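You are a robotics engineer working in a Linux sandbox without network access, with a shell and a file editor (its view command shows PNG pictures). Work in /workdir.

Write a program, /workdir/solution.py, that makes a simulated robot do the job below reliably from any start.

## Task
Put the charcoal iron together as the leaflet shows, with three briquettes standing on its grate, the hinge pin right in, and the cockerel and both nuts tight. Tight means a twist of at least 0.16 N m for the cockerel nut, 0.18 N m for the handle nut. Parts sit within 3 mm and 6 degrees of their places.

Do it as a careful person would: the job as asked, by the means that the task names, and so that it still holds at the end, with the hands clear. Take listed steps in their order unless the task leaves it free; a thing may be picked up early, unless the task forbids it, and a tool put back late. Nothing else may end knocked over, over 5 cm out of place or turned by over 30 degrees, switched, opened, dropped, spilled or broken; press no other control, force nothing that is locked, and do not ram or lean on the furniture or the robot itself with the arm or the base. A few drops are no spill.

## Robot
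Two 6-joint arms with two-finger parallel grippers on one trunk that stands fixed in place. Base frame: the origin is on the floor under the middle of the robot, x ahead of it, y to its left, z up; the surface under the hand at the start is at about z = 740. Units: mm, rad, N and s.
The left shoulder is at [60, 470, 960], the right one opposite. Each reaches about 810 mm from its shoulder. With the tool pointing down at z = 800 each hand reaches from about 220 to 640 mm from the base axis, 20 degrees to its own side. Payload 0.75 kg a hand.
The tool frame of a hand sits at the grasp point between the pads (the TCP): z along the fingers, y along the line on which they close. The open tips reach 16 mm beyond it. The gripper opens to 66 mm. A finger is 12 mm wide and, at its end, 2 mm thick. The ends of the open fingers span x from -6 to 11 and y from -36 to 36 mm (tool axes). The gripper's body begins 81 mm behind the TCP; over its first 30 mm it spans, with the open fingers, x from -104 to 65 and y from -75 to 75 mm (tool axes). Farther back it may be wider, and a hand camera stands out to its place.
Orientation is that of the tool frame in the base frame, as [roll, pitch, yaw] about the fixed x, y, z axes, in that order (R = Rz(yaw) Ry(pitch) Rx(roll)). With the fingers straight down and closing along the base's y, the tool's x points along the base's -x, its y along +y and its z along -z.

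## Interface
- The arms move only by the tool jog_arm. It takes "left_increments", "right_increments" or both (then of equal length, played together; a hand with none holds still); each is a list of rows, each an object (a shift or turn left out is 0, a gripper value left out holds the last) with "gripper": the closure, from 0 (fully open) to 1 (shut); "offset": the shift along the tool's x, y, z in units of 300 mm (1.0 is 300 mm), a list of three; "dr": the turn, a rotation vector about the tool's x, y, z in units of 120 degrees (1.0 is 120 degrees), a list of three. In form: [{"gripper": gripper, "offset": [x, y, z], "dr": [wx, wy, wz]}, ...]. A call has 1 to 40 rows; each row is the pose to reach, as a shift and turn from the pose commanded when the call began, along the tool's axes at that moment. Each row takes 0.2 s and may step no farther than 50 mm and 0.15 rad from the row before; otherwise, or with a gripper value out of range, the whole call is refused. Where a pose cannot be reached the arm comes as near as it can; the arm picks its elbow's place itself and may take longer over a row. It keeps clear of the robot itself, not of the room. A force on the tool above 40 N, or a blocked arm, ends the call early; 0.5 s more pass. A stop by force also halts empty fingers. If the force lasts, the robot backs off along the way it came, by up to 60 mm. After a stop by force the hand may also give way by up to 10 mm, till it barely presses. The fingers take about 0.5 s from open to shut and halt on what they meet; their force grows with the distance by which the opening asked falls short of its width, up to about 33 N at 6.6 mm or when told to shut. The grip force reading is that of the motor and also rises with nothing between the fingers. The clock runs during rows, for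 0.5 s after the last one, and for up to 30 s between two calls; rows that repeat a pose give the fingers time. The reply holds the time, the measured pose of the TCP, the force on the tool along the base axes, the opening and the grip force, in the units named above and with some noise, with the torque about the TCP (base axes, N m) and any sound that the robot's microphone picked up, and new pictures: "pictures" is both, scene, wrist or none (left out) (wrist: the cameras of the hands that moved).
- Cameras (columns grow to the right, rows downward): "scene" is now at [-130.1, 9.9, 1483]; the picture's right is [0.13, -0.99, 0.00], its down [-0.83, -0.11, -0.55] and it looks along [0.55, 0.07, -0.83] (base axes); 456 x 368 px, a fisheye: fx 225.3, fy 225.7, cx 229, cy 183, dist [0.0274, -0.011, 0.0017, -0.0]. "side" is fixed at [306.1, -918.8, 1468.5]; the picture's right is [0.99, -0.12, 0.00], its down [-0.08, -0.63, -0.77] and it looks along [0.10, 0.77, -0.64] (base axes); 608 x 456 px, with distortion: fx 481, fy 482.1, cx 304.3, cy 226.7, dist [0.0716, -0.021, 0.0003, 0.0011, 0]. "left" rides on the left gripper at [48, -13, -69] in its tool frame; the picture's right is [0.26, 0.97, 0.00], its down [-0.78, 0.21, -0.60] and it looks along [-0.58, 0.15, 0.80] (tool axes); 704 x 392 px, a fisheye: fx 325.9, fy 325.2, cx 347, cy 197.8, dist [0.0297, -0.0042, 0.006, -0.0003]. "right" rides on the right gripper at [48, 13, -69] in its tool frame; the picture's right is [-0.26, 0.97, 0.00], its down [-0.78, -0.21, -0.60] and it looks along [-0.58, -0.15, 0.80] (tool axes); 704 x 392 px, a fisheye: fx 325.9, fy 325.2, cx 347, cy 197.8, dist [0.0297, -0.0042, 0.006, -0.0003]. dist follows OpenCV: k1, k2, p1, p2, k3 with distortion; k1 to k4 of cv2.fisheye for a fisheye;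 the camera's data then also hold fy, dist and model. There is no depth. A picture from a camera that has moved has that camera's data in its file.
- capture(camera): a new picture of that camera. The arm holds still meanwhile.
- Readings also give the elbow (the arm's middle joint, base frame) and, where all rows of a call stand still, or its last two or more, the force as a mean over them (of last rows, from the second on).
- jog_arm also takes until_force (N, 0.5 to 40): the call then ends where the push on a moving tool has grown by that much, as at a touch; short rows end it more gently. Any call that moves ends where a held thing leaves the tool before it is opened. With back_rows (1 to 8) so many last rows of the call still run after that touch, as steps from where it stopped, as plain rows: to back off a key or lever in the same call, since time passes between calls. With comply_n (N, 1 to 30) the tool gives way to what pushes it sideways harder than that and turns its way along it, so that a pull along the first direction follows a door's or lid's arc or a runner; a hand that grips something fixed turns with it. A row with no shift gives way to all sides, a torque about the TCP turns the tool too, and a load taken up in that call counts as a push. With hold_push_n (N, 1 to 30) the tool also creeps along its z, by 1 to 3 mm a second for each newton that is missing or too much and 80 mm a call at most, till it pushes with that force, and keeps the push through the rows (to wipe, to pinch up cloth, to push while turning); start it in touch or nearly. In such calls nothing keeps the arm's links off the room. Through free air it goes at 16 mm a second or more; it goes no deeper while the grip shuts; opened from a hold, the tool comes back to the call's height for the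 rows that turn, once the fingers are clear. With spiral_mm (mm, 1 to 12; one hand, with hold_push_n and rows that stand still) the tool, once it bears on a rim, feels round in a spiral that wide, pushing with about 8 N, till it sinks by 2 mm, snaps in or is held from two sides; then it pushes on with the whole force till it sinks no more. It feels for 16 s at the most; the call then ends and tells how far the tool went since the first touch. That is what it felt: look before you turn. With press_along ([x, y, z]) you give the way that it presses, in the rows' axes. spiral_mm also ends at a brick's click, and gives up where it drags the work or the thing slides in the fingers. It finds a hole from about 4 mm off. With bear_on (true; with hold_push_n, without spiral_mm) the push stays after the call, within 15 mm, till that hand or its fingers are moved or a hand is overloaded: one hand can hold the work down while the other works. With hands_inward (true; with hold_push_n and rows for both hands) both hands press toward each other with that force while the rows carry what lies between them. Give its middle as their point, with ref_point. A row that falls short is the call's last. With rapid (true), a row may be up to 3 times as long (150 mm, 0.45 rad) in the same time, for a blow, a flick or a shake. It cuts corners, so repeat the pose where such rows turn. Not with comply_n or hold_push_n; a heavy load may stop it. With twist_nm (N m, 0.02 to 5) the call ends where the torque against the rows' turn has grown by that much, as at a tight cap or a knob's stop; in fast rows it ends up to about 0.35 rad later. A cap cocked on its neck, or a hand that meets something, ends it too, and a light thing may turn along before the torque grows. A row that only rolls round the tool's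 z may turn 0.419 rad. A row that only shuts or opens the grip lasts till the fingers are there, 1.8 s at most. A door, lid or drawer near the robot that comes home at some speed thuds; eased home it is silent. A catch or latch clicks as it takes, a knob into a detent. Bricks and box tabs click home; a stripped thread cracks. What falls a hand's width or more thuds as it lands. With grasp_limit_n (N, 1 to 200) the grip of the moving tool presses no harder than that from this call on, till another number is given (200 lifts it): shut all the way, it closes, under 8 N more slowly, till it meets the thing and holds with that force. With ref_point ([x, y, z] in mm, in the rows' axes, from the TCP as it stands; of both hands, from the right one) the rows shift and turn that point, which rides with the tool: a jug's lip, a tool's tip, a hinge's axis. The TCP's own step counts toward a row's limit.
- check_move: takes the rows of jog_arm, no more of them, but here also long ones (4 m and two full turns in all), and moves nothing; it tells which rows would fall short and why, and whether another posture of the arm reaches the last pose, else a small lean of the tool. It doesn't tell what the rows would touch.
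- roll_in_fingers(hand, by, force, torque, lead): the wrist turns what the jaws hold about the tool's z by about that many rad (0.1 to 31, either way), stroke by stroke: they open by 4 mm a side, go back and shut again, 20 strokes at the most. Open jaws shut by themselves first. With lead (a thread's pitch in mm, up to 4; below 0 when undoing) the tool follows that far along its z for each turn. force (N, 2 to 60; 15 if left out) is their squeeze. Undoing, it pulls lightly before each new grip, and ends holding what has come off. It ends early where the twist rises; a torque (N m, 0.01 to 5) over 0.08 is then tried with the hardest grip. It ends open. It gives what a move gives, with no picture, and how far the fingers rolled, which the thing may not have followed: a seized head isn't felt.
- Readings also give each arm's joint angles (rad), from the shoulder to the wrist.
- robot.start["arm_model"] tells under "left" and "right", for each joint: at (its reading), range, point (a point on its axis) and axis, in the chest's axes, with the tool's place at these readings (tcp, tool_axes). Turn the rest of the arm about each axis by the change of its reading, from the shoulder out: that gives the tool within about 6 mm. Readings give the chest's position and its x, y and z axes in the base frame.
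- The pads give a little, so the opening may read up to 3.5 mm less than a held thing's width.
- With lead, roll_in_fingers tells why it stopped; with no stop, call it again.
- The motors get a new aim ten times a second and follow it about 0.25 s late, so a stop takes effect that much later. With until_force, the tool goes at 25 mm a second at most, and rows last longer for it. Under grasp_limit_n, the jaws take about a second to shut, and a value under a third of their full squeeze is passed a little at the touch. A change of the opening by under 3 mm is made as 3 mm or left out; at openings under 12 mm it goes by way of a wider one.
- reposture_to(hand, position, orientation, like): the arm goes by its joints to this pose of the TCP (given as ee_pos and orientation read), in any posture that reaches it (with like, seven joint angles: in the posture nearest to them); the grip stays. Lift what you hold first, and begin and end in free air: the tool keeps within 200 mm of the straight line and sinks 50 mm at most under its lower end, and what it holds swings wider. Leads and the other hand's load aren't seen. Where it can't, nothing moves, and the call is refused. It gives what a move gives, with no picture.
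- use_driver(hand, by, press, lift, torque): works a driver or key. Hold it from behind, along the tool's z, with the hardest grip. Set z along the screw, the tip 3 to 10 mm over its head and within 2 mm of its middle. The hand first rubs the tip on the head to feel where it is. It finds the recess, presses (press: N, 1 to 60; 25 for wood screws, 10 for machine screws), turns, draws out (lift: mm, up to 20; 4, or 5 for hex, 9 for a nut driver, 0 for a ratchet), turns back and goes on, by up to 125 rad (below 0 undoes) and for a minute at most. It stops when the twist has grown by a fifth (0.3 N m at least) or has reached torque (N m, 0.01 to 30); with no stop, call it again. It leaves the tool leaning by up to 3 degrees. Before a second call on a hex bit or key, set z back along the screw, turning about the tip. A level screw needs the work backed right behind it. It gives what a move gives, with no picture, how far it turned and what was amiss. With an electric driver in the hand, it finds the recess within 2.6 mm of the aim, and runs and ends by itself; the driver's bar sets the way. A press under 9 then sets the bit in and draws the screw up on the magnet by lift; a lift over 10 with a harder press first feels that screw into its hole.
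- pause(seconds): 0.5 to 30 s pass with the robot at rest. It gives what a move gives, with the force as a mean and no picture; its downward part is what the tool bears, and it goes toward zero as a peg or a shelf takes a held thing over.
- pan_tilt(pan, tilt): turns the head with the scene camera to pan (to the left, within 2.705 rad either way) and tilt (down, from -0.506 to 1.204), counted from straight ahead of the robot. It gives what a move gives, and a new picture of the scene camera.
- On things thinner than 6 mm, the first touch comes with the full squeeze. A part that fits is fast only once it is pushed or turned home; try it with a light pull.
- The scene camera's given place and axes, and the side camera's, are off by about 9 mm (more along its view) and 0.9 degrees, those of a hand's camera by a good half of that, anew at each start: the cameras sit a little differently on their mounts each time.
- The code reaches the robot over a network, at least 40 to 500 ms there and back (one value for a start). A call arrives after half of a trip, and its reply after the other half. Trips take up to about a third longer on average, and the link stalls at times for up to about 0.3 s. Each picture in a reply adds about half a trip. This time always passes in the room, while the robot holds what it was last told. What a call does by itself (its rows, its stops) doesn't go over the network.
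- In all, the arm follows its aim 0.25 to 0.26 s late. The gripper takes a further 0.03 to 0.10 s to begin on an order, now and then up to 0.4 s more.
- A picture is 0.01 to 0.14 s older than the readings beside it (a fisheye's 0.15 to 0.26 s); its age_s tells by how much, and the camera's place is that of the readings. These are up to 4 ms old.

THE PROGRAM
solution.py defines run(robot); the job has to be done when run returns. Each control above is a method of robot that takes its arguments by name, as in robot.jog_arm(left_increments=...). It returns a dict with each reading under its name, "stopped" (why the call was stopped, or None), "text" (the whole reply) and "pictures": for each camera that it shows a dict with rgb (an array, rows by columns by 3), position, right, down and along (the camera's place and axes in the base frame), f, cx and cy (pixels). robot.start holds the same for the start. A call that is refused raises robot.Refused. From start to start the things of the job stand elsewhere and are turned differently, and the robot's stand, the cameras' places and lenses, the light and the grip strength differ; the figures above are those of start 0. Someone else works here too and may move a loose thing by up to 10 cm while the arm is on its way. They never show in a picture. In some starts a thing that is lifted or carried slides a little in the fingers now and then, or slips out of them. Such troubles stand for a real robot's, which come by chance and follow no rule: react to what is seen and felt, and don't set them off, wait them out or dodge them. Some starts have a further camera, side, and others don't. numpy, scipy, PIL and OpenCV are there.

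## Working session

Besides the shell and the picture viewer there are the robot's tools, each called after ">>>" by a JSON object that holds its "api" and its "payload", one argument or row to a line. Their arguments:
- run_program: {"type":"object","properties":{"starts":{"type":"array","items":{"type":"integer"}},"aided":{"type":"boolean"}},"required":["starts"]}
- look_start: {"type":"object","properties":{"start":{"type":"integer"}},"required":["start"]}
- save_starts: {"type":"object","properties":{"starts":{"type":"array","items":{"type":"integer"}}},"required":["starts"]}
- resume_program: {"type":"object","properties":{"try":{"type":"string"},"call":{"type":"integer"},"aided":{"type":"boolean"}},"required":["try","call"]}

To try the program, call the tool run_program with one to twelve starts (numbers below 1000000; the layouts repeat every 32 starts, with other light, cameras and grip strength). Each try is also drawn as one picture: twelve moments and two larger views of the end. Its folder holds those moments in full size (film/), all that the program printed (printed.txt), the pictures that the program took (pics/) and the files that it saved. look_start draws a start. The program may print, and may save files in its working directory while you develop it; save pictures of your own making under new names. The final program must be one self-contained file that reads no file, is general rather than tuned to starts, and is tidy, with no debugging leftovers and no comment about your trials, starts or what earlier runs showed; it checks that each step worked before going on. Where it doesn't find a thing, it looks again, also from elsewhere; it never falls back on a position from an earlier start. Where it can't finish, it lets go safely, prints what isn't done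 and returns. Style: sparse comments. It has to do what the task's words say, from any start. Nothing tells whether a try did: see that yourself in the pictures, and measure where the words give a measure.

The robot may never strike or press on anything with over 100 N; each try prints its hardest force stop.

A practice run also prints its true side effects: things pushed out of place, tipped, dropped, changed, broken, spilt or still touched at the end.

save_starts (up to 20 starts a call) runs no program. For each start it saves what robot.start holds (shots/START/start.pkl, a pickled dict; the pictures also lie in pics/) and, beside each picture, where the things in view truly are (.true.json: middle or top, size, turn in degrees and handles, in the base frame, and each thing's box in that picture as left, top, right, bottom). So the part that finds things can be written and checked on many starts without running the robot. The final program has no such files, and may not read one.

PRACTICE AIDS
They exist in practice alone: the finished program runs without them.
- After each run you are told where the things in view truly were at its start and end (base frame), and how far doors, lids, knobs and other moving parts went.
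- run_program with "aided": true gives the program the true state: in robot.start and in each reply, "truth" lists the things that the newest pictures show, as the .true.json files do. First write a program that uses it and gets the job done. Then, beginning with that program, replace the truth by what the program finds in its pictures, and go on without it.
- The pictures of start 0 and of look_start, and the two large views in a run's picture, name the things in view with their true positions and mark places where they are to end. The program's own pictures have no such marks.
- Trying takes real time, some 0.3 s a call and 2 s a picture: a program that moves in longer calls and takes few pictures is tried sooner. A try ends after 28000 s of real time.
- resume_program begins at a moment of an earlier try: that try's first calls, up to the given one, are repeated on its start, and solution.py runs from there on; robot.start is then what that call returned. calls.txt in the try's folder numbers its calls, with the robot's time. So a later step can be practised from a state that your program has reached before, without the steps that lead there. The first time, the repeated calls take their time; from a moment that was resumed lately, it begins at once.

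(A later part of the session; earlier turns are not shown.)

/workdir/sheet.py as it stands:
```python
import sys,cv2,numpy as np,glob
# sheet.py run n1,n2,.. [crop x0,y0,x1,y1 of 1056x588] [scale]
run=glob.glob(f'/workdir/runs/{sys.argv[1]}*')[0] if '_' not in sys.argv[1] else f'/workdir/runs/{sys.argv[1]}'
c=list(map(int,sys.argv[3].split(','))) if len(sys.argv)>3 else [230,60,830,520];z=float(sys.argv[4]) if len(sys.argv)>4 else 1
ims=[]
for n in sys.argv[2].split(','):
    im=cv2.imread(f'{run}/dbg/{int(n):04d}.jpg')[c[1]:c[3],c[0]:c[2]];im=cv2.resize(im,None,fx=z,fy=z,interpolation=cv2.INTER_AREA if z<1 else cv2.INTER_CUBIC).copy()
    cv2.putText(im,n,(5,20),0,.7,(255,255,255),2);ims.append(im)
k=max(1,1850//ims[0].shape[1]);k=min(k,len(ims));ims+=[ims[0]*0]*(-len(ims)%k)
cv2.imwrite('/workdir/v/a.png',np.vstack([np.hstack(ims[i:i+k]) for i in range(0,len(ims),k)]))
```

>>> {"api": "run_program", "payload": {
  "starts": [151,140,143,132]
}}

```text
start 151: the program ran to its end; ended at 2008 s after 823 calls; force stops 0; side effects: none; picture: runs/029_start151/film.png
truly, at the start (base frame, mm): charcoal iron body middle [534.0, -69.0, 787.0], turned 37.0 degrees; air shutter middle [355.0, -208.0, 751.0], turned -90.0 degrees; fire grate middle [502.0, 252.0, 768.0], turned -84.0 degrees; charcoal briquette middle [542.0, 409.0, 762.0], turned 162.0 degrees; charcoal briquette middle [501.0, 123.0, 762.0], turned 30.0 degrees; charcoal briquette middle [613.0, 148.0, 762.0], turned -89.0 degrees; iron lid middle [337.0, 273.0, 792.0], turned -99.0 degrees; hinge pin middle [431.0, -420.0, 756.0], turned -90.0 degrees; heat shield middle [569.0, -290.0, 759.0], turned -98.0 degrees; wooden handle middle [310.0, 10.0, 752.0], turned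 47.0 degrees; short sleeve middle [298.0, -516.0, 750.0], turned -83.0 degrees; long sleeve middle [269.0, -273.0, 759.0], turned 45.0 degrees; short sleeve middle [344.0, -146.0, 750.0], turned -94.0 degrees; long sleeve middle [493.0, -322.0, 759.0], turned 137.0 degrees; cockerel nut middle [343.0, -565.0, 749.0], turned -99.0 degrees; handle nut middle [683.0, -411.0, 747.0], turned -23.0 degrees
truly, at the end (base frame, mm): charcoal iron body middle [332.0, -68.0, 787.0], turned 88.0 degrees; air shutter middle [328.0, -174.0, 779.0], turned 88.0 degrees; fire grate middle [333.0, -82.0, 780.0], turned 88.0 degrees; charcoal briquette middle [329.0, -131.0, 783.0], turned -152.0 degrees; charcoal briquette middle [333.0, -37.0, 783.0], turned -92.0 degrees; charcoal briquette middle [332.0, -84.0, 783.0], turned -32.0 degrees; iron lid middle [333.0, -68.0, 870.0], turned 88.0 degrees; hinge pin middle [335.0, -180.0, 825.0], turned 88.0 degrees; heat shield middle [333.0, -82.0, 842.0], turned 88.0 degrees; wooden handle middle [332.0, -82.0, 893.0], turned 88.0 degrees; short sleeve middle [336.0, -27.0, 831.0], turned 125.0 degrees; long sleeve middle [331.0, -136.0, 862.0], turned 84.0 degrees; short sleeve middle [331.0, -136.0, 831.0], turned -84.0 degrees; long sleeve middle [335.0, -27.0, 862.0], turned 174.0 degrees; cockerel nut middle [335.0, 22.0, 848.0], turned 179.0 degrees; handle nut middle [331.0, -137.0, 912.0], turned -132.0 degrees
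450 1189s Trying again: the cockerel was not gripped well
FINISHED
fitted 16 calls 823 t 2007.7 cpu 158

start 140: the program ran to its end; ended at 1856 s after 745 calls; force stops 0; side effects: ci high1 is still touched; picture: runs/029_start140/film.png
truly, at the start (base frame, mm): charcoal iron body middle [523.0, 26.0, 787.0], turned 62.0 degrees; air shutter middle [471.0, -469.0, 746.0], turned -91.0 degrees; fire grate middle [556.0, 311.0, 768.0], turned -82.0 degrees; charcoal briquette middle [730.0, 468.0, 762.0], turned -163.0 degrees; charcoal briquette middle [672.0, 374.0, 762.0], turned 100.0 degrees; charcoal briquette middle [663.0, 202.0, 762.0], turned -174.0 degrees; iron lid middle [381.0, 356.0, 792.0], turned -96.0 degrees; hinge pin middle [481.0, -370.0, 756.0], turned -90.0 degrees; heat shield middle [637.0, -243.0, 759.0], turned -70.0 degrees; wooden handle middle [322.0, 16.0, 752.0], turned -85.0 degrees; short sleeve middle [323.0, -332.0, 750.0], turned -128.0 degrees; long sleeve middle [362.0, -100.0, 759.0], turned 33.0 degrees; short sleeve middle [384.0, 24.0, 750.0], turned -23.0 degrees; long sleeve middle [322.0, -186.0, 759.0], turned 101.0 degrees; cockerel nut middle [354.0, -419.0, 752.0], turned 77.0 degrees; handle nut middle [551.0, -541.0, 747.0], turned 82.0 degrees
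truly, at the end (base frame, mm): charcoal iron body middle [354.0, -33.0, 787.0], turned 94.0 degrees; air shutter middle [363.0, -138.0, 779.0], turned 94.0 degrees; fire grate middle [356.0, -46.0, 780.0], turned 94.0 degrees; charcoal briquette middle [361.0, -92.0, 783.0], turned 94.0 degrees; charcoal briquette middle [355.0, -47.0, 783.0], turned -26.0 degrees; charcoal briquette middle [351.0, -1.0, 783.0], turned -26.0 degrees; iron lid middle [354.0, -31.0, 870.0], turned 94.0 degrees; hinge pin middle [369.0, -144.0, 825.0], turned 94.0 degrees; heat shield middle [637.0, -243.0, 759.0], turned -70.0 degrees; wooden handle middle [489.0, 511.0, 752.0], turned -30.0 degrees; short sleeve middle [360.0, -100.0, 831.0], turned 0.0 degrees; long sleeve middle [459.0, -508.0, 759.0], turned -23.0 degrees; short sleeve middle [375.0, -111.0, 828.0], turned -133.0 degrees; long sleeve middle [351.0, 8.0, 936.0], turned 30.0 degrees; cockerel nut middle [348.0, 57.0, 848.0], turned 48.0 degrees; handle nut middle [551.0, -541.0, 747.0], turned 82.0 degrees
100 297s Trying again: the grate is not where it was
377 926s Trying again: the hinge pin was not gripped well
447 1096s Trying again: the cockerel did not come down on the table
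481 1178s Trying again: the cockerel did not go on its stud
625 1487s Trying again: the short sleeve has fallen off
627 1496s Trying again: no way was found to bring the short sleeve to its seat
653 1586s Trying again: the short sleeve stuck 14 mm from its seat
671 1637s Trying again: the short sleeve stuck 14 mm from its seat
724 1798s Trying again: no way was found to bring the short sleeve to its seat
745 1856s Trying again: the short sleeve stuck 21 mm from its seat
745 1856s Trying again: the short sleeve cannot be moved aside
745 1856s Trying again: the short sleeve cannot be moved aside
745 1856s Trying again: the short sleeve cannot be moved aside
745 1856s Trying again: the short sleeve cannot be moved aside
745 1856s Trying again: the short sleeve cannot be moved aside
745 1856s Trying again: the short sleeve cannot be moved aside
GAVE UP
fitted 9 calls 745 t 1856.4 cpu 179

start 143: the program ran to its end; ended at 1754 s after 747 calls; force stops 0; side effects: none; picture: runs/029_start143/film.png
truly, at the start (base frame, mm): charcoal iron body middle [482.0, 94.0, 787.0], turned 139.0 degrees; air shutter middle [248.0, -90.0, 746.0], turned -164.0 degrees; fire grate middle [489.0, 456.0, 768.0], turned -69.0 degrees; charcoal briquette middle [690.0, 468.0, 762.0], turned 96.0 degrees; charcoal briquette middle [703.0, 334.0, 762.0], turned -74.0 degrees; charcoal briquette middle [542.0, 299.0, 762.0], turned 92.0 degrees; iron lid middle [324.0, 407.0, 792.0], turned -93.0 degrees; hinge pin middle [436.0, -270.0, 756.0], turned -90.0 degrees; heat shield middle [580.0, -212.0, 759.0], turned -88.0 degrees; wooden handle middle [322.0, 48.0, 752.0], turned -89.0 degrees; short sleeve middle [515.0, -105.0, 750.0], turned -175.0 degrees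; long sleeve middle [623.0, -316.0, 759.0], turned 55.0 degrees; short sleeve middle [404.0, -201.0, 758.0], turned -140.0 degrees; long sleeve middle [587.0, -76.0, 759.0], turned -130.0 degrees; cockerel nut middle [336.0, -391.0, 749.0], turned -133.0 degrees; handle nut middle [429.0, -371.0, 747.0], turned -19.0 degrees
truly, at the end (base frame, mm): charcoal iron body middle [315.0, 49.0, 787.0], turned 91.0 degrees; air shutter middle [317.0, -57.0, 779.0], turned 91.0 degrees; fire grate middle [316.0, 35.0, 780.0], turned 91.0 degrees; charcoal briquette middle [315.0, -16.0, 783.0], turned -30.0 degrees; charcoal briquette middle [315.0, 34.0, 783.0], turned 151.0 degrees; charcoal briquette middle [315.0, 80.0, 783.0], turned 151.0 degrees; iron lid middle [314.0, 50.0, 870.0], turned 91.0 degrees; hinge pin middle [323.0, -63.0, 825.0], turned 91.0 degrees; heat shield middle [314.0, 34.0, 842.0], turned -89.0 degrees; wooden handle middle [314.0, 36.0, 893.0], turned -89.0 degrees; short sleeve middle [315.0, -19.0, 831.0], turned 108.0 degrees; long sleeve middle [314.0, 90.0, 862.0], turned 95.0 degrees; short sleeve middle [314.0, 90.0, 831.0], turned 42.0 degrees; long sleeve middle [316.0, -20.0, 862.0], turned -128.0 degrees; cockerel nut middle [314.0, 140.0, 848.0], turned 67.0 degrees; handle nut middle [315.0, -20.0, 912.0], turned 127.0 degrees
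FINISHED
fitted 16 calls 747 t 1753.8 cpu 125

start 132: the program ran to its end; ended at 2158 s after 818 calls; force stops 1, the hardest at 40 N; side effects: none; picture: runs/029_start132/film.png
truly, at the start (base frame, mm): charcoal iron body middle [534.0, -17.0, 787.0], turned -96.0 degrees; air shutter middle [644.0, -148.0, 746.0], turned 7.0 degrees; fire grate middle [491.0, 240.0, 768.0], turned -79.0 degrees; charcoal briquette middle [696.0, 431.0, 762.0], turned -39.0 degrees; charcoal briquette middle [680.0, 247.0, 762.0], turned -165.0 degrees; charcoal briquette middle [602.0, 148.0, 762.0], turned 131.0 degrees; iron lid middle [318.0, 256.0, 792.0], turned -87.0 degrees; hinge pin middle [431.0, -370.0, 756.0], turned -90.0 degrees; heat shield middle [557.0, -322.0, 759.0], turned -86.0 degrees; wooden handle middle [370.0, 49.0, 752.0], turned -153.0 degrees; short sleeve middle [430.0, -40.0, 750.0], turned 123.0 degrees; long sleeve middle [403.0, -413.0, 767.0], turned -160.0 degrees; short sleeve middle [454.0, -448.0, 750.0], turned 7.0 degrees; long sleeve middle [353.0, -500.0, 759.0], turned 29.0 degrees; cockerel nut middle [350.0, -242.0, 757.0], turned -70.0 degrees; handle nut middle [447.0, -504.0, 747.0], turned -77.0 degrees
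truly, at the end (base frame, mm): charcoal iron body middle [302.0, -48.0, 787.0], turned 109.0 degrees; air shutter middle [336.0, -148.0, 779.0], turned 109.0 degrees; fire grate middle [308.0, -60.0, 780.0], turned 108.0 degrees; charcoal briquette middle [323.0, -108.0, 783.0], turned -131.0 degrees; charcoal briquette middle [308.0, -62.0, 783.0], turned -132.0 degrees; charcoal briquette middle [293.0, -16.0, 783.0], turned 49.0 degrees; iron lid middle [303.0, -47.0, 870.0], turned 109.0 degrees; hinge pin middle [344.0, -152.0, 825.0], turned 108.0 degrees; heat shield middle [307.0, -60.0, 842.0], turned -71.0 degrees; wooden handle middle [307.0, -61.0, 893.0], turned 109.0 degrees; short sleeve middle [325.0, -112.0, 831.0], turned 43.0 degrees; long sleeve middle [324.0, -113.0, 862.0], turned -121.0 degrees; short sleeve middle [290.0, -9.0, 831.0], turned 72.0 degrees; long sleeve middle [289.0, -8.0, 862.0], turned -31.0 degrees; cockerel nut middle [273.0, 38.0, 848.0], turned -166.0 degrees; handle nut middle [290.0, -8.0, 912.0], turned 103.0 degrees
267 761s Trying again: the lid stuck 11 mm from its seat
439 1230s Trying again: the cockerel was not gripped well
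FINISHED
fitted 16 calls 818 t 2158.1 cpu 162
```

```bash
cd /workdir; cat dry_all.txt | cut -c1-260; awk '$1>=560' runs/029_start140/trace.txt | cut -c1-220 | head -150
```

```text
2 OK sim1309 calls548 cpu59 {'put lid': 1, 'put handle': 2, 'drag': 5, 'put shutter': 1, 'put briquette': 1, 'watch': 3, 'put short sleeve': 1, 'put cockerel': 1} [('lid', 520, 39), ('hin', 200, 38), ('coc', 144, 39)]
3 OK sim1355 calls568 cpu64 {'put handle': 1, 'drag': 3, 'watch': 3, 'put long sleeve': 3, 'put cockerel': 3, 'put short sleeve': 1, 'put nut': 2} [('lid', 560, 45), ('hin', 200, 50), ('coc', 144, 36)]
5 OK sim1253 calls524 cpu112 {'put handle': 1, 'drag': 4, 'put shutter': 1, 'put briquette': 3, 'watch': 2, 'put cockerel': 1, 'put nut': 1} [('hin', 208, 35), ('coc', 136, 38)]
6 OK sim1424 calls598 cpu84 {'put lid': 1, 'put handle': 1, 'drag': 5, 'put briquette': 2, 'watch': 3, 'put long sleeve': 2, 'put cockerel': 2, 'put nut': 2} [('lid', 488, 36), ('hin', 192, 45), ('coc', 168, 37)]
7 OK sim1069 calls457 cpu36 {'put handle': 1, 'drag': 3, 'put shutter': 1, 'put briquette': 1, 'watch': 2, 'put cockerel': 1} [('hin', 184, 36), ('coc', 80, 37)]
10 OK sim1304 calls555 cpu81 {'put handle': 2, 'put shutter': 1, 'put lid': 1, 'drag': 4, 'put briquette': 1, 'watch': 3, 'put long sleeve': 2, 'put cockerel': 2} [('lid', 568, 37), ('hin', 200, 38), ('coc', 136, 39)]
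11 OK sim1215 calls508 cpu52 {'put short sleeve': 1, 'drag': 4, 'watch': 1, 'put cockerel': 2, 'put long sleeve': 1, 'put nut': 2} [('hin', 176, 42)]
12 OK sim1396 calls590 cpu82 {'put short sleeve': 2, 'drag': 6, 'put handle': 1, 'put briquette': 3, 'put long sleeve': 2, 'watch': 2, 'put cockerel': 1} [('hin', 160, 39), ('coc', 144, 43)]
13 OK sim1454 calls613 cpu52 {'put lid': 1, 'put handle': 1, 'drag': 3, 'put shutter': 1, 'put briquette': 2, 'watch': 3, 'put short sleeve': 3, 'put cockerel': 2, 'put long sleeve': 1, 'put nut': 2} [('lid', 472, 39), ('hin', 184, 56), ('coc', 128, 37)]
14 OK sim1453 calls610 cpu61 {'put short sleeve': 4, 'put long sleeve': 1, 'drag': 4, 'put briquette': 1, 'watch': 3, 'put cockerel': 3, 'put handle': 1, 'put nut': 2} [('lid', 504, 36), ('hin', 200, 36), ('coc', 120, 35)]
15 OK sim1229 calls502 cpu38 {'put handle': 1, 'drag': 3, 'put briquette': 1, 'watch': 3, 'put cockerel': 1, 'put long sleeve': 1, 'put nut': 1} [('lid', 440, 41), ('hin', 200, 50), ('coc', 144, 45)]
16 OK sim1168 calls502 cpu41 {'put grate': 1, 'put lid': 1, 'put handle': 1, 'drag': 4, 'put briquette': 2, 'watch': 3, 'put cockerel': 1} [('lid', 544, 39), ('hin', 168, 37), ('coc', 136, 52)]
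17 OK sim1188 calls496 cpu42 {'put handle': 1, 'drag': 4, 'put shutter': 1, 'put briquette': 1, 'watch': 3, 'put cockerel': 1, 'put long sleeve': 1} [('lid', 760, 60), ('hin', 144, 42), ('coc', 176, 56)]
19 OK sim1199 calls508 cpu51 {'put lid': 1, 'drag': 6, 'put shutter': 1, 'watch': 3, 'put cockerel': 2, 'put handle': 1} [('lid', 736, 48), ('hin', 136, 57), ('coc', 176, 54)]
20 OK sim1612 calls659 cpu74 {'put handle': 1, 'drag': 5, 'put shutter': 1, 'put briquette': 1, 'watch': 3, 'put short sleeve': 2, 'put cockerel': 3, 'put long sleeve': 3, 'put nut': 2} [('lid', 496, 39), ('hin', 144, 38), ('coc', 152, 36)]
21 OK sim1260 calls532 cpu59 {'put short sleeve': 2, 'put handle': 1, 'put lid': 1, 'drag': 3, 'put briquette': 2, 'watch': 2, 'put cockerel': 2} [('hin', 200, 42), ('coc', 136, 55)]
22 OK sim1466 calls622 cpu75 {'put handle': 1, 'put short sleeve': 3, 'put lid': 1, 'drag': 5, 'put shutter': 1, 'put briquette': 1, 'watch': 2, 'put cockerel': 1, 'put long sleeve': 4} [('hin', 200, 37), ('coc', 136, 44)]
24 OK sim1290 calls543 cpu50 {'put lid': 1, 'drag': 4, 'put shutter': 1, 'put briquette': 2, 'watch': 3, 'put short sleeve': 2, 'put cockerel': 1, 'put handle': 1} [('lid', 720, 52), ('hin', 144, 40), ('coc', 200, 42)]
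25 OK sim1286 calls556 cpu73 {'put grate': 1, 'put lid': 1, 'put short sleeve': 2, 'drag': 6, 'put briquette': 1, 'watch': 3, 'put handle': 1, 'put cockerel': 2} [('lid', 448, 39), ('hin', 200, 42), ('coc', 128, 74)]
26 OK sim1367 calls576 cpu48 {'put long sleeve': 1, 'put lid': 1, 'put handle': 1, 'drag': 3, 'put shutter': 1, 'put briquette': 2, 'watch': 3, 'put cockerel': 2, 'put short sleeve': 1, 'put nut': 2} [('lid', 408, 38), ('hin', 200, 37), ('coc', 120, 37)]
28 OK sim1278 calls540 cpu51 {'put handle': 2, 'put lid': 1, 'drag': 5, 'put briquette': 2, 'watch': 3, 'put cockerel': 2} [('lid', 528, 37), ('hin', 200, 43), ('coc', 192, 36)]
29 OK sim1135 calls486 cpu43 {'put handle': 1, 'drag': 4, 'put briquette': 1, 'watch': 3, 'put short sleeve': 1, 'put cockerel': 2} [('lid', 472, 38), ('hin', 208, 45), ('coc', 176, 40)]
30 OK sim1365 calls566 cpu42 {'put handle': 1, 'drag': 3, 'put shutter': 1, 'put briquette': 1, 'watch': 3, 'put long sleeve': 2, 'put cockerel': 2, 'put short sleeve': 1, 'put nut': 2} [('lid', 736, 39), ('hin', 176, 43), ('coc', 120, 44)]
31 OK sim1142 calls495 cpu46 {'put lid': 1, 'drag': 4, 'put briquette': 2, 'put handle': 1, 'put long sleeve': 1, 'watch': 2, 'put cockerel': 1} [('hin', 208, 47), ('coc', 160, 37)]
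562 1334s close l gap7.6 F[0. 0. 5.] w7
563 1339s stroke l gap7.6 F[-3.  4.  7.] 145.7 [ 1.3 -0.2 -2.7] [-0.09, -0.03, 0.05] False [-2.3  0.5  0. ]
568 1346s close l gap7.6 F[ 1. -2.  8.] w7
569 1350s stroke l gap7.6 F[-1.  2. -2.] 68.1 [0. 0. 0.] [-0.12, -0.07, -0.09] True [-2.7  0.6  0. ]
573 1354s close l gap7.6 F[-4.  6.  2.] w7
574 1355s stroke l gap7.6 F[ 0.  0. -4.] 72.6 [0. 0. 0.] [0.08, 0.08, -0.18] True [-2.7  0.6  0. ]
577 1360s == CK 7 cpu134
578 1361s look l cockerel:0.48/0.88[ 2.9  0.  -2.9][-0.4 -1.4 -1.8]
578 1361s seated cockerel[346.  53. 857.] [ 1.5 -1.5  8.7] [-1.1 -0.7 -1.7] score0.48 n382 share0.88
579 1365s look l cockerel:0.43/1.00[ 1.4 -1.   1.3][-0.4 -1.4 -0.1]
579 1365s seated cockerel[346.  51. 849.] [ 0.1 -0.8  0.5] [-1.  -0.6 -0. ] score0.43 n369 share1.00
579 1365s == CK 8 cpu135
579 1365s plan short sleeve[461. 239. 750.] l45@[461. 239.] l45@[550. -60.] r15@[550. -60.] r15@[ 367. -106.]
583 1382s look l short sleeve:0.75/1.00[-0.5 -1.1 -1.1][ 0.3 -0.4 -0.8]
584 1385s look l short sleeve:0.73/1.00[-0.1  0.3  0. ][ 0.1 -0.7 -0.1]
585 1386s look l short sleeve:0.62/1.00[-0.  -0.1 -0.9][ 0.9 -0.2 -0.5]
587 1389s reached l gap25.5 F[-3.  1.  3.] [-1.3 -1.5 -0.7]
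588 1390s close l gap14.0 F[-1.  2.  2.] w16.2
589 1392s look l short sleeve:0.80/0.78[-0.8 -1.4 -0.9][ 0.7 -0.7  0.5]
589 1392s == CK 8 cpu136
589 1392s plan short sleeve[463. 239. 805.] l45@[463. 239.] l46@[550. -60.] r15@[550. -60.] r15@[ 367. -105.]
590 1398s look l short sleeve:0.80/0.76[-0.6 -0.4 -2.1][ 0.5 -0.5 -0.1]
594 1404s bear l gap14.0 F[-2.  1.  4.] -0.4 [-0.7 -1.4 -3.1]
597 1408s look l short sleeve:0.75/0.98[ 0.3 -0.  -2.3][-0.1 -0.7  0.4]
597 1408s == CK 8 cpu137
597 1408s plan short sleeve[551. -58. 750.] r15@[551. -58.] r15@[ 367. -104.]
601 1426s look r short sleeve:0.65/1.00[-1.1  0.5  0.1][1.1 1.  0.4]
602 1428s look r short sleeve:0.58/1.00[-0.3 -0.  -1.2][-0.1  0.1 -0.4]
603 1430s look r short sleeve:0.44/1.00[-0.4  0.  -1. ][-0.1  0.   0.8]
605 1432s reached r gap25.8 F[-13.  -9.   2.] [0.8 0.8 0.5]
606 1433s close r gap14.7 F[-2. -2.  2.] w16.2
607 1436s look r short sleeve:0.62/0.87[-0.   0.5 -2. ][ 0.5 -2.3 -1. ]
607 1436s == CK 8 cpu138
607 1436s plan short sleeve[551. -58. 806.] r15@[551. -58.] r13@[ 366. -104.]
611 1453s look r lid:0.77/0.59[-0.2  0.2 -0.5][ 0.1 -0.1  0.1] short sleeve:0.44/0.85[-0.7 -0.  -2.2][-0.6 -0.4  0.6]
612 1455s look r lid:0.75/0.61[ 0.1  0.1 -0.7][-0.  -0.2  0. ] short sleeve:0.44/0.86[-0.5  0.3 -1.9][ 0.2 -0.6  0.7]
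613 1457s look r lid:0.76/0.60[ 0.2 -0.1 -0.3][-0.  -0.2 -0. ] short sleeve:0.45/0.84[-0.6 -0.  -2. ][-0.6 -0.2  0.8]
614 1458s approach r gap14.7 F[-1. -1.  1.] [-1.   2.   2.8]
615 1460s slide r gap14.7 F[ 4.  3. 11.] 94.5 [-2.5 -0.4 -3. ] 3.0
616 1462s slide r gap13.8 F[2. 0. 4.] 65.0 [-5.2  4.4 -1.7] 1.8
617 1463s slide r gap13.8 F[1. 1. 4.] 35.5 [-4.3  5.2 -1.6] 1.6
618 1465s slide r gap13.8 F[3. 1. 4.] 6.0 [-4.8  4.1 -0.9] 0.9
621 1471s == CK 8 cpu139
622 1472s look r short sleeve:-
622 1472s seated short sleeve[ 366. -104.  831.] [0. 0. 0.] [0. 0. 0.] score0.07 n90 share0.88
623 1477s look r short sleeve:-
623 1477s seated short sleeve[ 366. -104.  831.] [0. 0. 0.] [0. 0. 0.] score0.05 n147 share0.91
624 1482s look r short sleeve:-
624 1482s seated short sleeve[ 365. -105.  831.] [0. 0. 0.] [0. 0. 0.] score0.03 n141 share0.90
624 1482s lost short sleeve[ 365. -105.  831.]
625 1487s identify missing []
625 1487s !! Trying again: the short sleeve has fallen off
625 1487s == CK 8 cpu143
625 1487s plan short sleeve[ 436. -170.  747.] NONE
627 1496s look r short sleeve:-
627 1496s lost short sleeve[ 436. -170.  747.]
627 1496s !! Trying again: no way was found to bring the short sleeve to its seat
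627 1496s == CK 8 cpu145
628 1501s identify missing ['short sleeve']
629 1507s identify missing ['short sleeve']
630 1514s identify missing ['short sleeve']
631 1520s identify missing ['short sleeve']
632 1526s identify missing ['short sleeve']
633 1532s identify missing ['short sleeve']
633 1532s plan short sleeve[ 322. -334.  750.] r15@[ 322. -334.] r15@[ 365. -105.]
635 1542s look r short sleeve:0.69/1.00[-0.3  0.4 -2.9][ 1.   0.1 -0.4]
636 1544s look r short sleeve:0.71/1.00[0.  0.8 0.2][ 0.3 -0.4 -0.3]
637 1545s look r short sleeve:0.60/1.00[ 0.2  0.3 -0. ][ 0.2 -0.4 -0.6]
639 1548s reached r gap26.0 F[-2. -2.  2.] [ 0.3  0.3 -1.4]
640 1549s close r gap14.0 F[-3. -2.  5.] w16.2
641 1551s look r short sleeve:0.55/0.73[ 1.   0.1 -3.9][-0.6  1.9  0.1]
641 1551s == CK 8 cpu154
641 1551s plan short sleeve[ 323. -335.  806.] r15@[ 323. -335.] r15@[ 365. -105.]
643 1561s look r lid:0.74/0.62[-0.3  0.3 -0.3][0.1 0.1 0.1] short sleeve:0.40/0.70[ 0.5 -0.3 -3.2][-1.7  3.  -0.7]
644 1562s look r lid:0.71/0.62[-0.1  0.3 -0. ][0.1 0.1 0.1] short sleeve:0.40/0.67[ 0.6 -0.3 -3.5][-1.8  2.9  0.5]
645 1564s look r lid:0.71/0.62[-0.1  0.1  0. ][-0.3  0.   0. ] short sleeve:0.36/0.70[ 0.6 -0.2 -3.6][-1.4  2.8  1. ]
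646 1566s approach r gap14.0 F[2. 1. 3.] [-0.9  0.6  0.7]
647 1567s slide r gap14.0 F[1. 2. 4.] 94.5 [0.6 0.5 0.2] -0.2
648 1569s slide r gap14.0 F[2. 2. 3.] 65.0 [ 0.8 -0.1  0.2] -0.2
649 1570s slide r gap14.0 F[0. 2. 2.] 35.5 [ 0.4 -1.1  0.2] -0.2
650 1572s slide r gap14.0 F[-2. -1. 16.] 6.0 [-0.4 -0.7 -7.7] 7.7
651 1577s felt r gap14.0 F[-4. -7.  6.] 6.0 [-0.  -0.8 -4.9] 7.6
652 1583s felt r gap14.0 F[-7. -9.  9.] 6.0 [-0.1 -0.7 -4.9] 7.6
653 1586s !! Trying again: the short sleeve stuck 14 mm from its seat
653 1586s == CK 8 cpu155
653 1586s plan short sleeve[ 365. -105.  947.] r16@[ 365. -105.] r16@[ 365. -106.]
654 1588s look r lid:0.70/0.63[-0.  -0.1 -0.2][-0.1  0.1  0.1] short sleeve:0.44/0.69[ 0.3 -0.4 -3.6][-3.   5.6  0. ]
655 1590s look r lid:0.74/0.57[-0.4  0.3 -0.5][-0.3  0.2 -0. ] short sleeve:0.34/0.70[ 0.1 -0.   0.3][ 0.9  0.2 -0.1]
656 1592s look r lid:0.73/0.59[ 0.  -0.4  0.2][-0.4  0.2  0.1] short sleeve:-
660 1604s watch [-0.9  0.1  1.2] [0.1 0.  0. ]
660 1604s look l lid:0.63/0.92[ 1.1  0.3 -2.6][-0.1 -0.5  0.4] short sleeve:0.61/0.50[-4.2  3.5  2.6][ 6.1  2.3 -0.7]
660 1604s watch [-1.7 -1.1  5. ] [ 0.5 -0.2 -0.2]
664 1616s approach r gap14.0 F[0. 0. 1.] [-1.6 -0.5 -1.7]
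665 1618s slide r gap14.0 F[1. 1. 4.] 94.5 [ 0.7  0.4 -0.8] 0.8
666 1620s slide r gap14.0 F[1. 2. 3.] 65.0 [0.6 0.3 0.1] -0.1
667 1621s slide r gap14.0 F[1. 3. 4.] 35.5 [ 0.6  0.5 -1. ] 1.0
668 1623s slide r gap14.0 F[-0.  0. 15.] 6.0 [-0.3 -1.1 -8.2] 8.2
669 1628s felt r gap14.0 F[-5. -7.  8.] 6.0 [-0.1 -0.5 -4.8] 8.0
670 1633s felt r gap14.0 F[-4. -7.  8.] 6.0 [-0.2 -0.9 -5.1] 8.0
671 1637s !! Trying again: the short sleeve stuck 14 mm from its seat
671 1637s == CK 8 cpu156
671 1637s plan short sleeve[ 365. -106.  945.] r10@[ 365. -106.] r10@[ 370. -510.] r15@[ 370. -510.] r15@[ 366. -106.]
674 1649s look r short sleeve:0.66/0.70[ 1.3  0.3 -3.3][-2.5  4.9  0.4]
679 1656s bear r gap14.0 F[-3.  0. 13.] -2.0 [-1.7 -0.8 -4. ]
682 1660s look r short sleeve:0.79/1.00[-0.4 -0.5 -1.6][ 0.4 -0.3  0.2]
682 1660s == CK 8 cpu157
682 1660s plan short sleeve[ 371. -509.  750.] r15@[ 371. -509.] r15@[ 365. -106.]
683 1663s look r short sleeve:0.67/1.00[-0.2 -0.4 -1.8][ 0.6  0.2 -2.5]
684 1665s look r short sleeve:0.77/1.00[ 0.6  0.6 -0.2][ 0.3 -0.3  0.5]
685 1667s look r short sleeve:0.65/1.00[ 0.1  0.1 -0.8][ 0.1 -0.2  0.6]
687 1670s reached r gap26.0 F[-5.  0.  4.] [0.7 0.4 0.8]
688 1670s close r gap14.0 F[-4.  1.  2.] w16.2
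689 1673s look r short sleeve:0.56/0.84[ 1.   0.2 -1.2][-0.1 -0.2 -0.1]
689 1673s == CK 8 cpu157
689 1673s plan short sleeve[ 372. -509.  805.] r15@[ 372. -509.] r15@[ 365. -106.]
691 1683s look r lid:0.71/0.64[-0.1  0.1 -0.1][0.  0.1 0.1] short sleeve:0.43/0.69[ 0.7 -0.2 -3.4][-1.6  2.9  0.1]
692 1685s look r lid:0.69/0.63[-0.1 -0.   0.1][ 0.   0.1 -0. ] short sleeve:0.40/0.69[ 0.7 -0.  -3.4][-1.1  2.7  0.5]
693 1687s look r lid:0.72/0.63[ 0.1 -0.1  0. ][-0.6  0.1  0. ] short sleeve:0.36/0.67[ 0.7  0.1 -3.8][-0.8  3.   0.4]
694 1688s approach r gap13.8 F[0. 2. 3.] [0.1 0.5 0. ]
695 1690s slide r gap13.8 F[1. 2. 3.] 94.5 [ 0.2  0.7 -0.7] 0.7
696 1692s slide r gap13.8 F[1. 2. 3.] 65.0 [0.6 1.  0.1] -0.1
697 1693s slide r gap13.8 F[1. 2. 2.] 35.5 [ 0.7 -0.6  0.1] -0.1
698 1695s slide r gap14.0 F[0. 2. 3.] 6.0 [ 0.9 -0.6  0.4] -0.4
701 1700s == CK 8 cpu158
702 1702s look r short sleeve:0.48/0.83[ 0.8 -0.3 -7.5][ 0.9  0.6 -1.5]
702 1702s seated short sleeve[ 365. -105.  831.] [ 0.3  0.1 -0.4] [ 0.   0.2 -0. ] score0.48 n83 share0.83
702 1702s == CK 9 cpu159
723 1788s identify missing []
723 1788s plan short sleeve[ 467. -281.  753.] NONE
724 1798s look r short sleeve:-
724 1798s lost short sleeve[ 467. -282.  748.]
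724 1798s !! Trying again: no way was found to bring the short sleeve to its seat
724 1798s == CK 9 cpu167
725 1803s identify missing []
725 1803s plan short sleeve[ 322. -188.  750.] r15@[ 322. -188.] r15@[352.   3.]
727 1812s look r short sleeve:0.57/0.24[-0.5  1.1 -2.8][-1.   0.2 -2.3]
728 1814s look r short sleeve:0.73/0.31[-1.2  1.3 -2.3][-0.4 -0.3 -0. ]
729 1816s look r short sleeve:0.77/0.36[-0.5  0.1 -0.2][ 0.2 -0.1  2.2]
731 1819s reached r gap26.0 F[ 1. -0.  2.] [1.5 0.7 1.5]
732 1820s close r gap14.0 F[2. 0. 6.] w16.2
733 1822s look r short sleeve:0.41/0.67[-0.8  1.9 -0.8][ 0.2 -0.3 -0.3]
733 1822s == CK 9 cpu170
733 1822s plan short sleeve[ 319. -189.  807.] r15@[ 319. -189.] r15@[352.   3.]
735 1830s look r lid:0.87/0.42[-0.6  0.2 -0.5][-0.2  0.1  0. ] short sleeve:0.42/0.67[-0.4  1.3 -1.2][ 1.   0.3 -0.6]
736 1832s look r lid:0.89/0.42[-0.6  0.8  0.3][ 0.   0.  -0.1] short sleeve:0.37/0.67[-0.5  1.5 -1.6][ 1.2  0.3 -0.5]
737 1834s look r lid:0.90/0.41[-0.9 -0.2 -1.1][-0.8 -0.1 -0.1] short sleeve:0.53/1.00[-0.2  1.  17. ][ 0.9  0.5 -1.1]
738 1836s approach r gap14.0 F[-4. -5. -1.] [-0.1 -1.2  0.8]
739 1837s slide r gap14.0 F[1. 1. 3.] 94.5 [-0.2 -1.5  0.1] -0.1
740 1839s slide r gap14.0 F[1. 3. 4.] 65.0 [-0.3 -0.8 -1. ] 1.0
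741 1841s slide r gap14.0 F[0. 1. 3.] 35.5 [-1.2 -1.1 -0.5] 0.5
```

View /workdir/runs/029_start140/film.png

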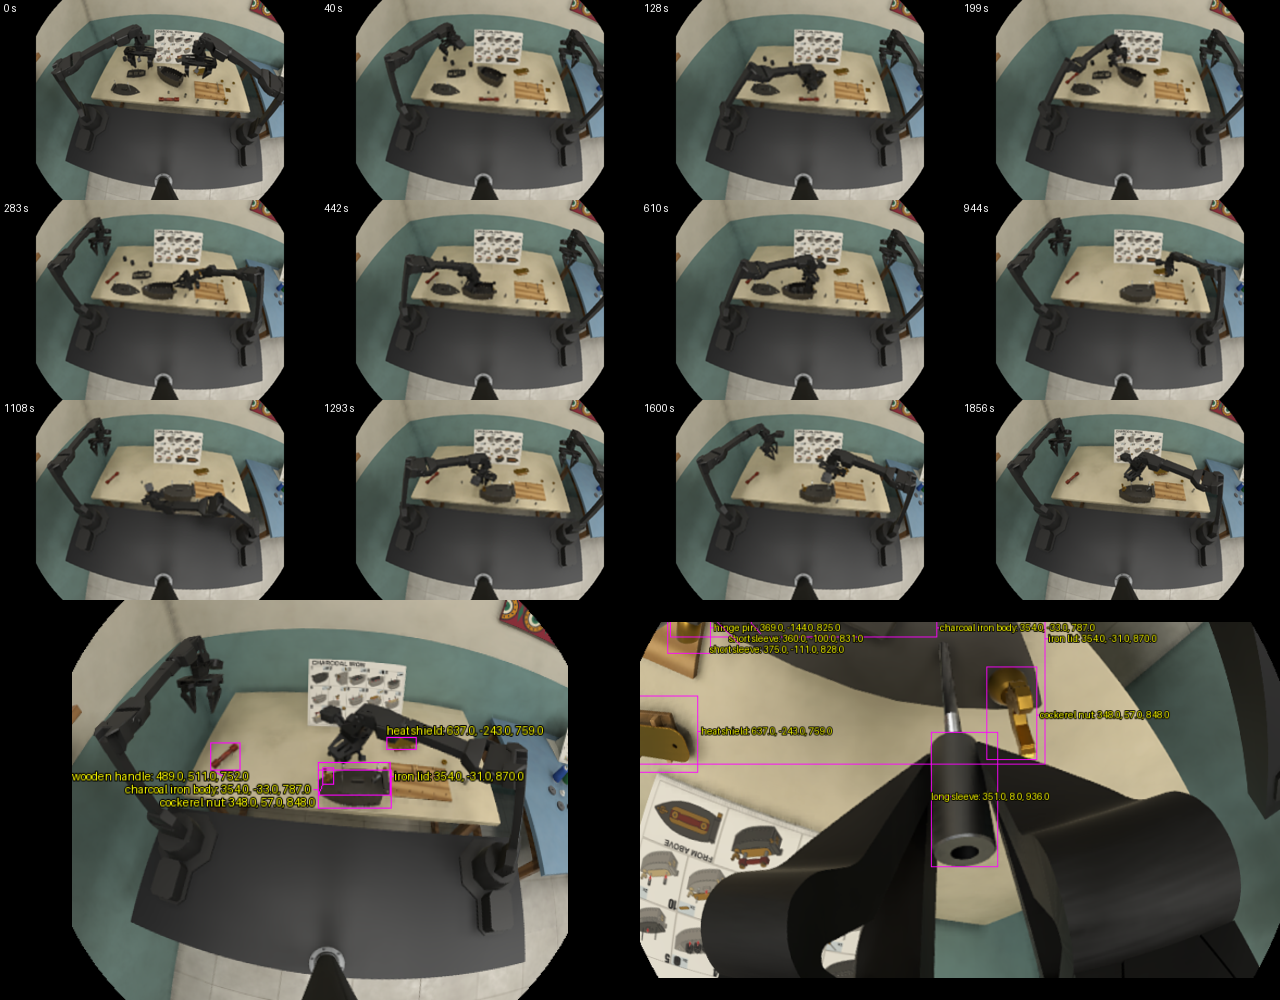

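```bash
cd /workdir && python3 sheet.py 029_start140 607,611,613,622,623,624 0,0,1056,588 .6; sed -n '/^742/,$p' runs/029_start140/trace.txt | head -20 | cut -c1-200
```

```text
742 1842s slide r gap14.0 F[-6. -9. 19.] 6.0 [ -1.5  -3.  -16. ] 16.0
743 1848s felt r gap14.0 F[-1.  0.  2.] 6.0 [-0.2 -3.5 -4.9] 15.9
744 1853s felt r gap14.0 F[-5. -7.  3.] 6.0 [-0.1 -3.6 -4.3] 15.2
745 1856s !! Trying again: the short sleeve stuck 21 mm from its seat
745 1856s == CK 9 cpu171
745 1856s plan short sleeve[351.   6. 945.] NONE
745 1856s plan short sleeve[351.   6. 945.] NONE
745 1856s !! Trying again: the short sleeve cannot be moved aside
745 1856s == CK 9 cpu172
745 1856s plan short sleeve[351.   6. 945.] NONE
745 1856s plan short sleeve[351.   6. 945.] NONE
745 1856s !! Trying again: the short sleeve cannot be moved aside
745 1856s == CK 9 cpu173
745 1856s plan short sleeve[351.   6. 945.] NONE
745 1856s plan short sleeve[351.   6. 945.] NONE
745 1856s !! Trying again: the short sleeve cannot be moved aside
745 1856s == CK 9 cpu174
745 1856s plan short sleeve[351.   6. 945.] NONE
745 1856s plan short sleeve[351.   6. 945.] NONE
745 1856s !! Trying again: the short sleeve cannot be moved aside
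```

View /workdir/v/a.png

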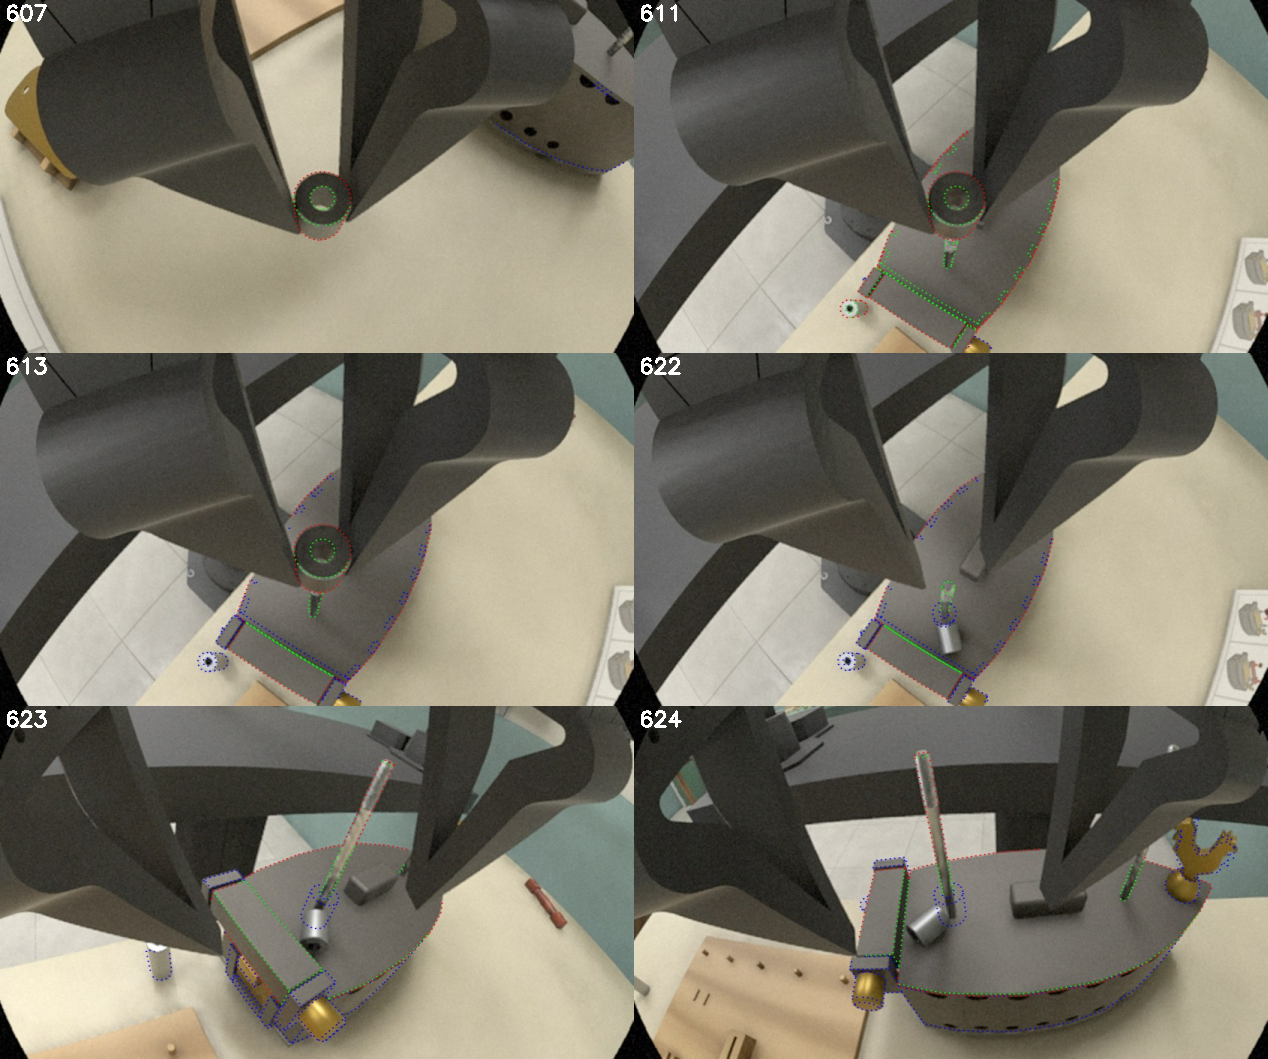

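```bash
cd /workdir && for r in 151 140 132; do echo "=== $r"; grep -n '!!' runs/029_start$r/trace.txt | head -4 | cut -d: -f1 | while read n; do sed -n "$((n-9)),$((n+0))p" runs/029_start$r/trace.txt | cut -c1-190; echo; done; done
```

```text
=== 151
427 1132s look r cockerel:0.42/0.83[ 1.1 -0.2  1.4][ 0.2 -0.4  0.5]
431 1145s watch [-1.5 -0.3 -1.7] [ 0.1  0.2 -0. ]
431 1145s look l lid:0.35/0.64[ 0.6  1.5 -2.3][ 0.2 -0.2 -0.4] cockerel:-
431 1145s watch [-1.5 -0.3 -1.7] [0.1 0.2 0. ]
435 1158s approach r gap7.5 F[2. 5. 2.] [0.9 0.5 4. ]
436 1160s slide r gap7.5 F[3. 6. 9.] 7.4 [-0.3 -0.6  0.4] -0.4
438 1162s bear r gap7.5 F[1. 2. 9.] -0.4 [-0.4 -0.7 -4.1]
442 1176s pulled r gap7.5 F[ -1.   0. -16.] False 6.1 0.0
448 1185s close r gap0.0 F[-3. -5. 15.] w7
450 1189s !! Trying again: the cockerel was not gripped well

=== 140
91 276s slide r gap16.8 F[-5. -4.  3.] 4.0 [ 0.5 -0.1  0.6] -0.6
93 279s bear r gap16.8 F[1. 0. 3.] -1.6 [-0.6 -0.8 -1.9]
96 283s == CK 0 cpu63
97 284s look r shutter:0.62/0.54[-6.5  0.9 -0. ][ 1.1  1.5 -0.6]
97 284s seated shutter[381. -14. 775.] [ 0.   0.1 -4.1] [-0.2  0.5  0.8] score0.62 n202 share0.54
97 284s == CK 1 cpu64
97 284s plan grate[557. 309. 768.] l0@[557. 309.] l0@[370.  77.]
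100 297s look l grate:-
100 297s lost grate[557. 309. 768.]
100 297s !! Trying again: the grate is not where it was

368 908s == CK 6 cpu110
368 908s drags [359. -42.]97
368 908s == CK 6 cpu110
368 908s plan hinge pin[ 480. -372.  756.] r1@[ 480. -372.] r15@[ 378. -148.]
370 916s look r hinge pin:0.53/1.00[ 0.  -0.7  0.3][-0.1 -0.4  7.5]
371 918s look r hinge pin:0.60/1.00[0.2 0.4 0.6][ 0.1 -0.  -4.3]
372 920s look r hinge pin:0.59/1.00[ 0.3 -0.1 -0.1][ 0.1 -0.6 -2.9]
374 922s reached r gap25.8 F[-0. -1.  2.] [1.1 0.5 2. ]
375 924s close r gap22.5 F[1. 0. 1.] w16
377 926s !! Trying again: the hinge pin was not gripped well

435 1069s look r cockerel:0.58/1.00[-0.4 -0.7 -0.2][0.3 0.2 1.4]
436 1070s look r cockerel:0.57/1.00[-0.2  0.3  0.2][0.8 0.4 1.1]
438 1073s reached r gap45.8 F[1. 2. 7.] [-0.1 -0.  -1.7]
439 1075s close r gap36.1 F[0. 1. 8.] w35.5
440 1077s look r cockerel:-
440 1077s == CK 7 cpu126
440 1077s plan cockerel[ 372. -509.  803.] r40@[ 372. -509.] r60@[520. 120.] l0@[520. 120.] l0@[347.  51.]
442 1088s look r cockerel:0.45/0.95[-4.3 -0.8 -2.1][ 3.1  7.3 -0.5]
446 1094s bear r gap35.9 F[-1. -2.  6.] 16.6 [ -5.7  -3.4 -20.1]
447 1096s !! Trying again: the cockerel did not come down on the table

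466 1143s look l lid:0.62/0.24[-1.  -0.8  1.6][ 0.1  0.4 -0.2] cockerel:0.47/0.69[0.4 0.4 2.6][ 0.1  1.  -0.3]
467 1146s look l lid:0.44/0.42[-1.1  0.1  0.9][-0.1  0.6 -0. ] cockerel:0.54/0.65[ 1.2 -0.   2.9][-0.6  0.3  0. ]
468 1151s look l lid:0.78/0.47[0.1 1.9 0.5][-0.2  0.1 -0.5] cockerel:0.49/0.69[0.8 0.7 3.8][0.1 1.1 0.1]
471 1157s look l cockerel:0.52/0.71[0.2 0.3 2.3][-0.1  1.  -0.1]
475 1167s watch [ 1.   0.8 -2.2] [ 0.1 -0.5 -0.2]
475 1167s look r lid:0.63/0.79[-2.  -0.5 -2.2][ 0.3  0.2 -0.3] cockerel:0.44/0.81[-1.3 -0.7 -0.8][-0.8 -0.9  0.6]
475 1167s watch [ 1.2  1.3 -2.1] [ 0.2 -0.5 -0.2]
479 1176s approach l gap7.6 F[ 4. -6. -3.] [ 0.7 -0.2 -1.8]
480 1177s slide l gap7.6 F[-0.  1.  5.] 7.4 [-0.8  0.8 -2.5] 2.5
481 1178s !! Trying again: the cockerel did not go on its stud

=== 132
258 723s slide l gap17.8 F[-3.  5.  9.] 9.8 [-1.4 -1.5 -5.3] 5.3
259 729s felt l gap17.8 F[ 2. -3. -3.] 9.8 [-1.3 -1.6 -5. ] 5.3
260 734s felt l gap17.8 F[ 6. -7. -5.] 9.8 [-1.2 -2.  -1. ] 1.3
261 736s slide l gap17.8 F[-4.  7.  5.] 6.9 [-1.3 -1.7 -4. ] 4.0
262 741s felt l gap17.8 F[ 5. -6. -3.] 6.9 [-1.3 -1.7 -4.2] 4.2
263 747s felt l gap17.8 F[ 5. -7. -3.] 6.9 [-1.4 -1.6 -4.1] 4.1
264 748s slide l gap17.8 F[ 4. -4. -0.] 4.0 [-1.5 -0.8 -6.9] 6.9
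265 754s felt l gap17.8 F[ 5. -6. -3.] 4.0 [-1.4 -1.1 -5. ] 6.9
266 759s felt l gap17.8 F[ 0. -1. -5.] 4.0 [-1.4 -1.1 -4.9] 6.8
267 761s !! Trying again: the lid stuck 11 mm from its seat

415 1170s look r cockerel:0.38/0.86[ 0.5 -0.3  0.3][-0.2 -0.3  0.4]
419 1184s watch [-0.7  1.3 -2.1] [0.2 0.4 0.1]
419 1184s look l lid:- cockerel:-
419 1184s watch [-0.7  1.3 -2.1] [0.2 0.4 0.1]
423 1197s approach r gap7.6 F[ -5. -12.  -2.] [ 0.5 -0.  -1.4]
424 1199s slide r gap7.6 F[2. 3. 6.] 7.4 [ 0.1 -0.3 -1.5] 1.5
427 1203s bear r gap7.6 F[ 2.  4. 13.] 0.4 [-0.7 -1.1 -7.4]
431 1218s pulled r gap7.6 F[ -5.  -7. -17.] False 6.7 0.4
437 1227s close r gap0.0 F[-1. -3. -4.] w7
439 1230s !! Trying again: the cockerel was not gripped well
```

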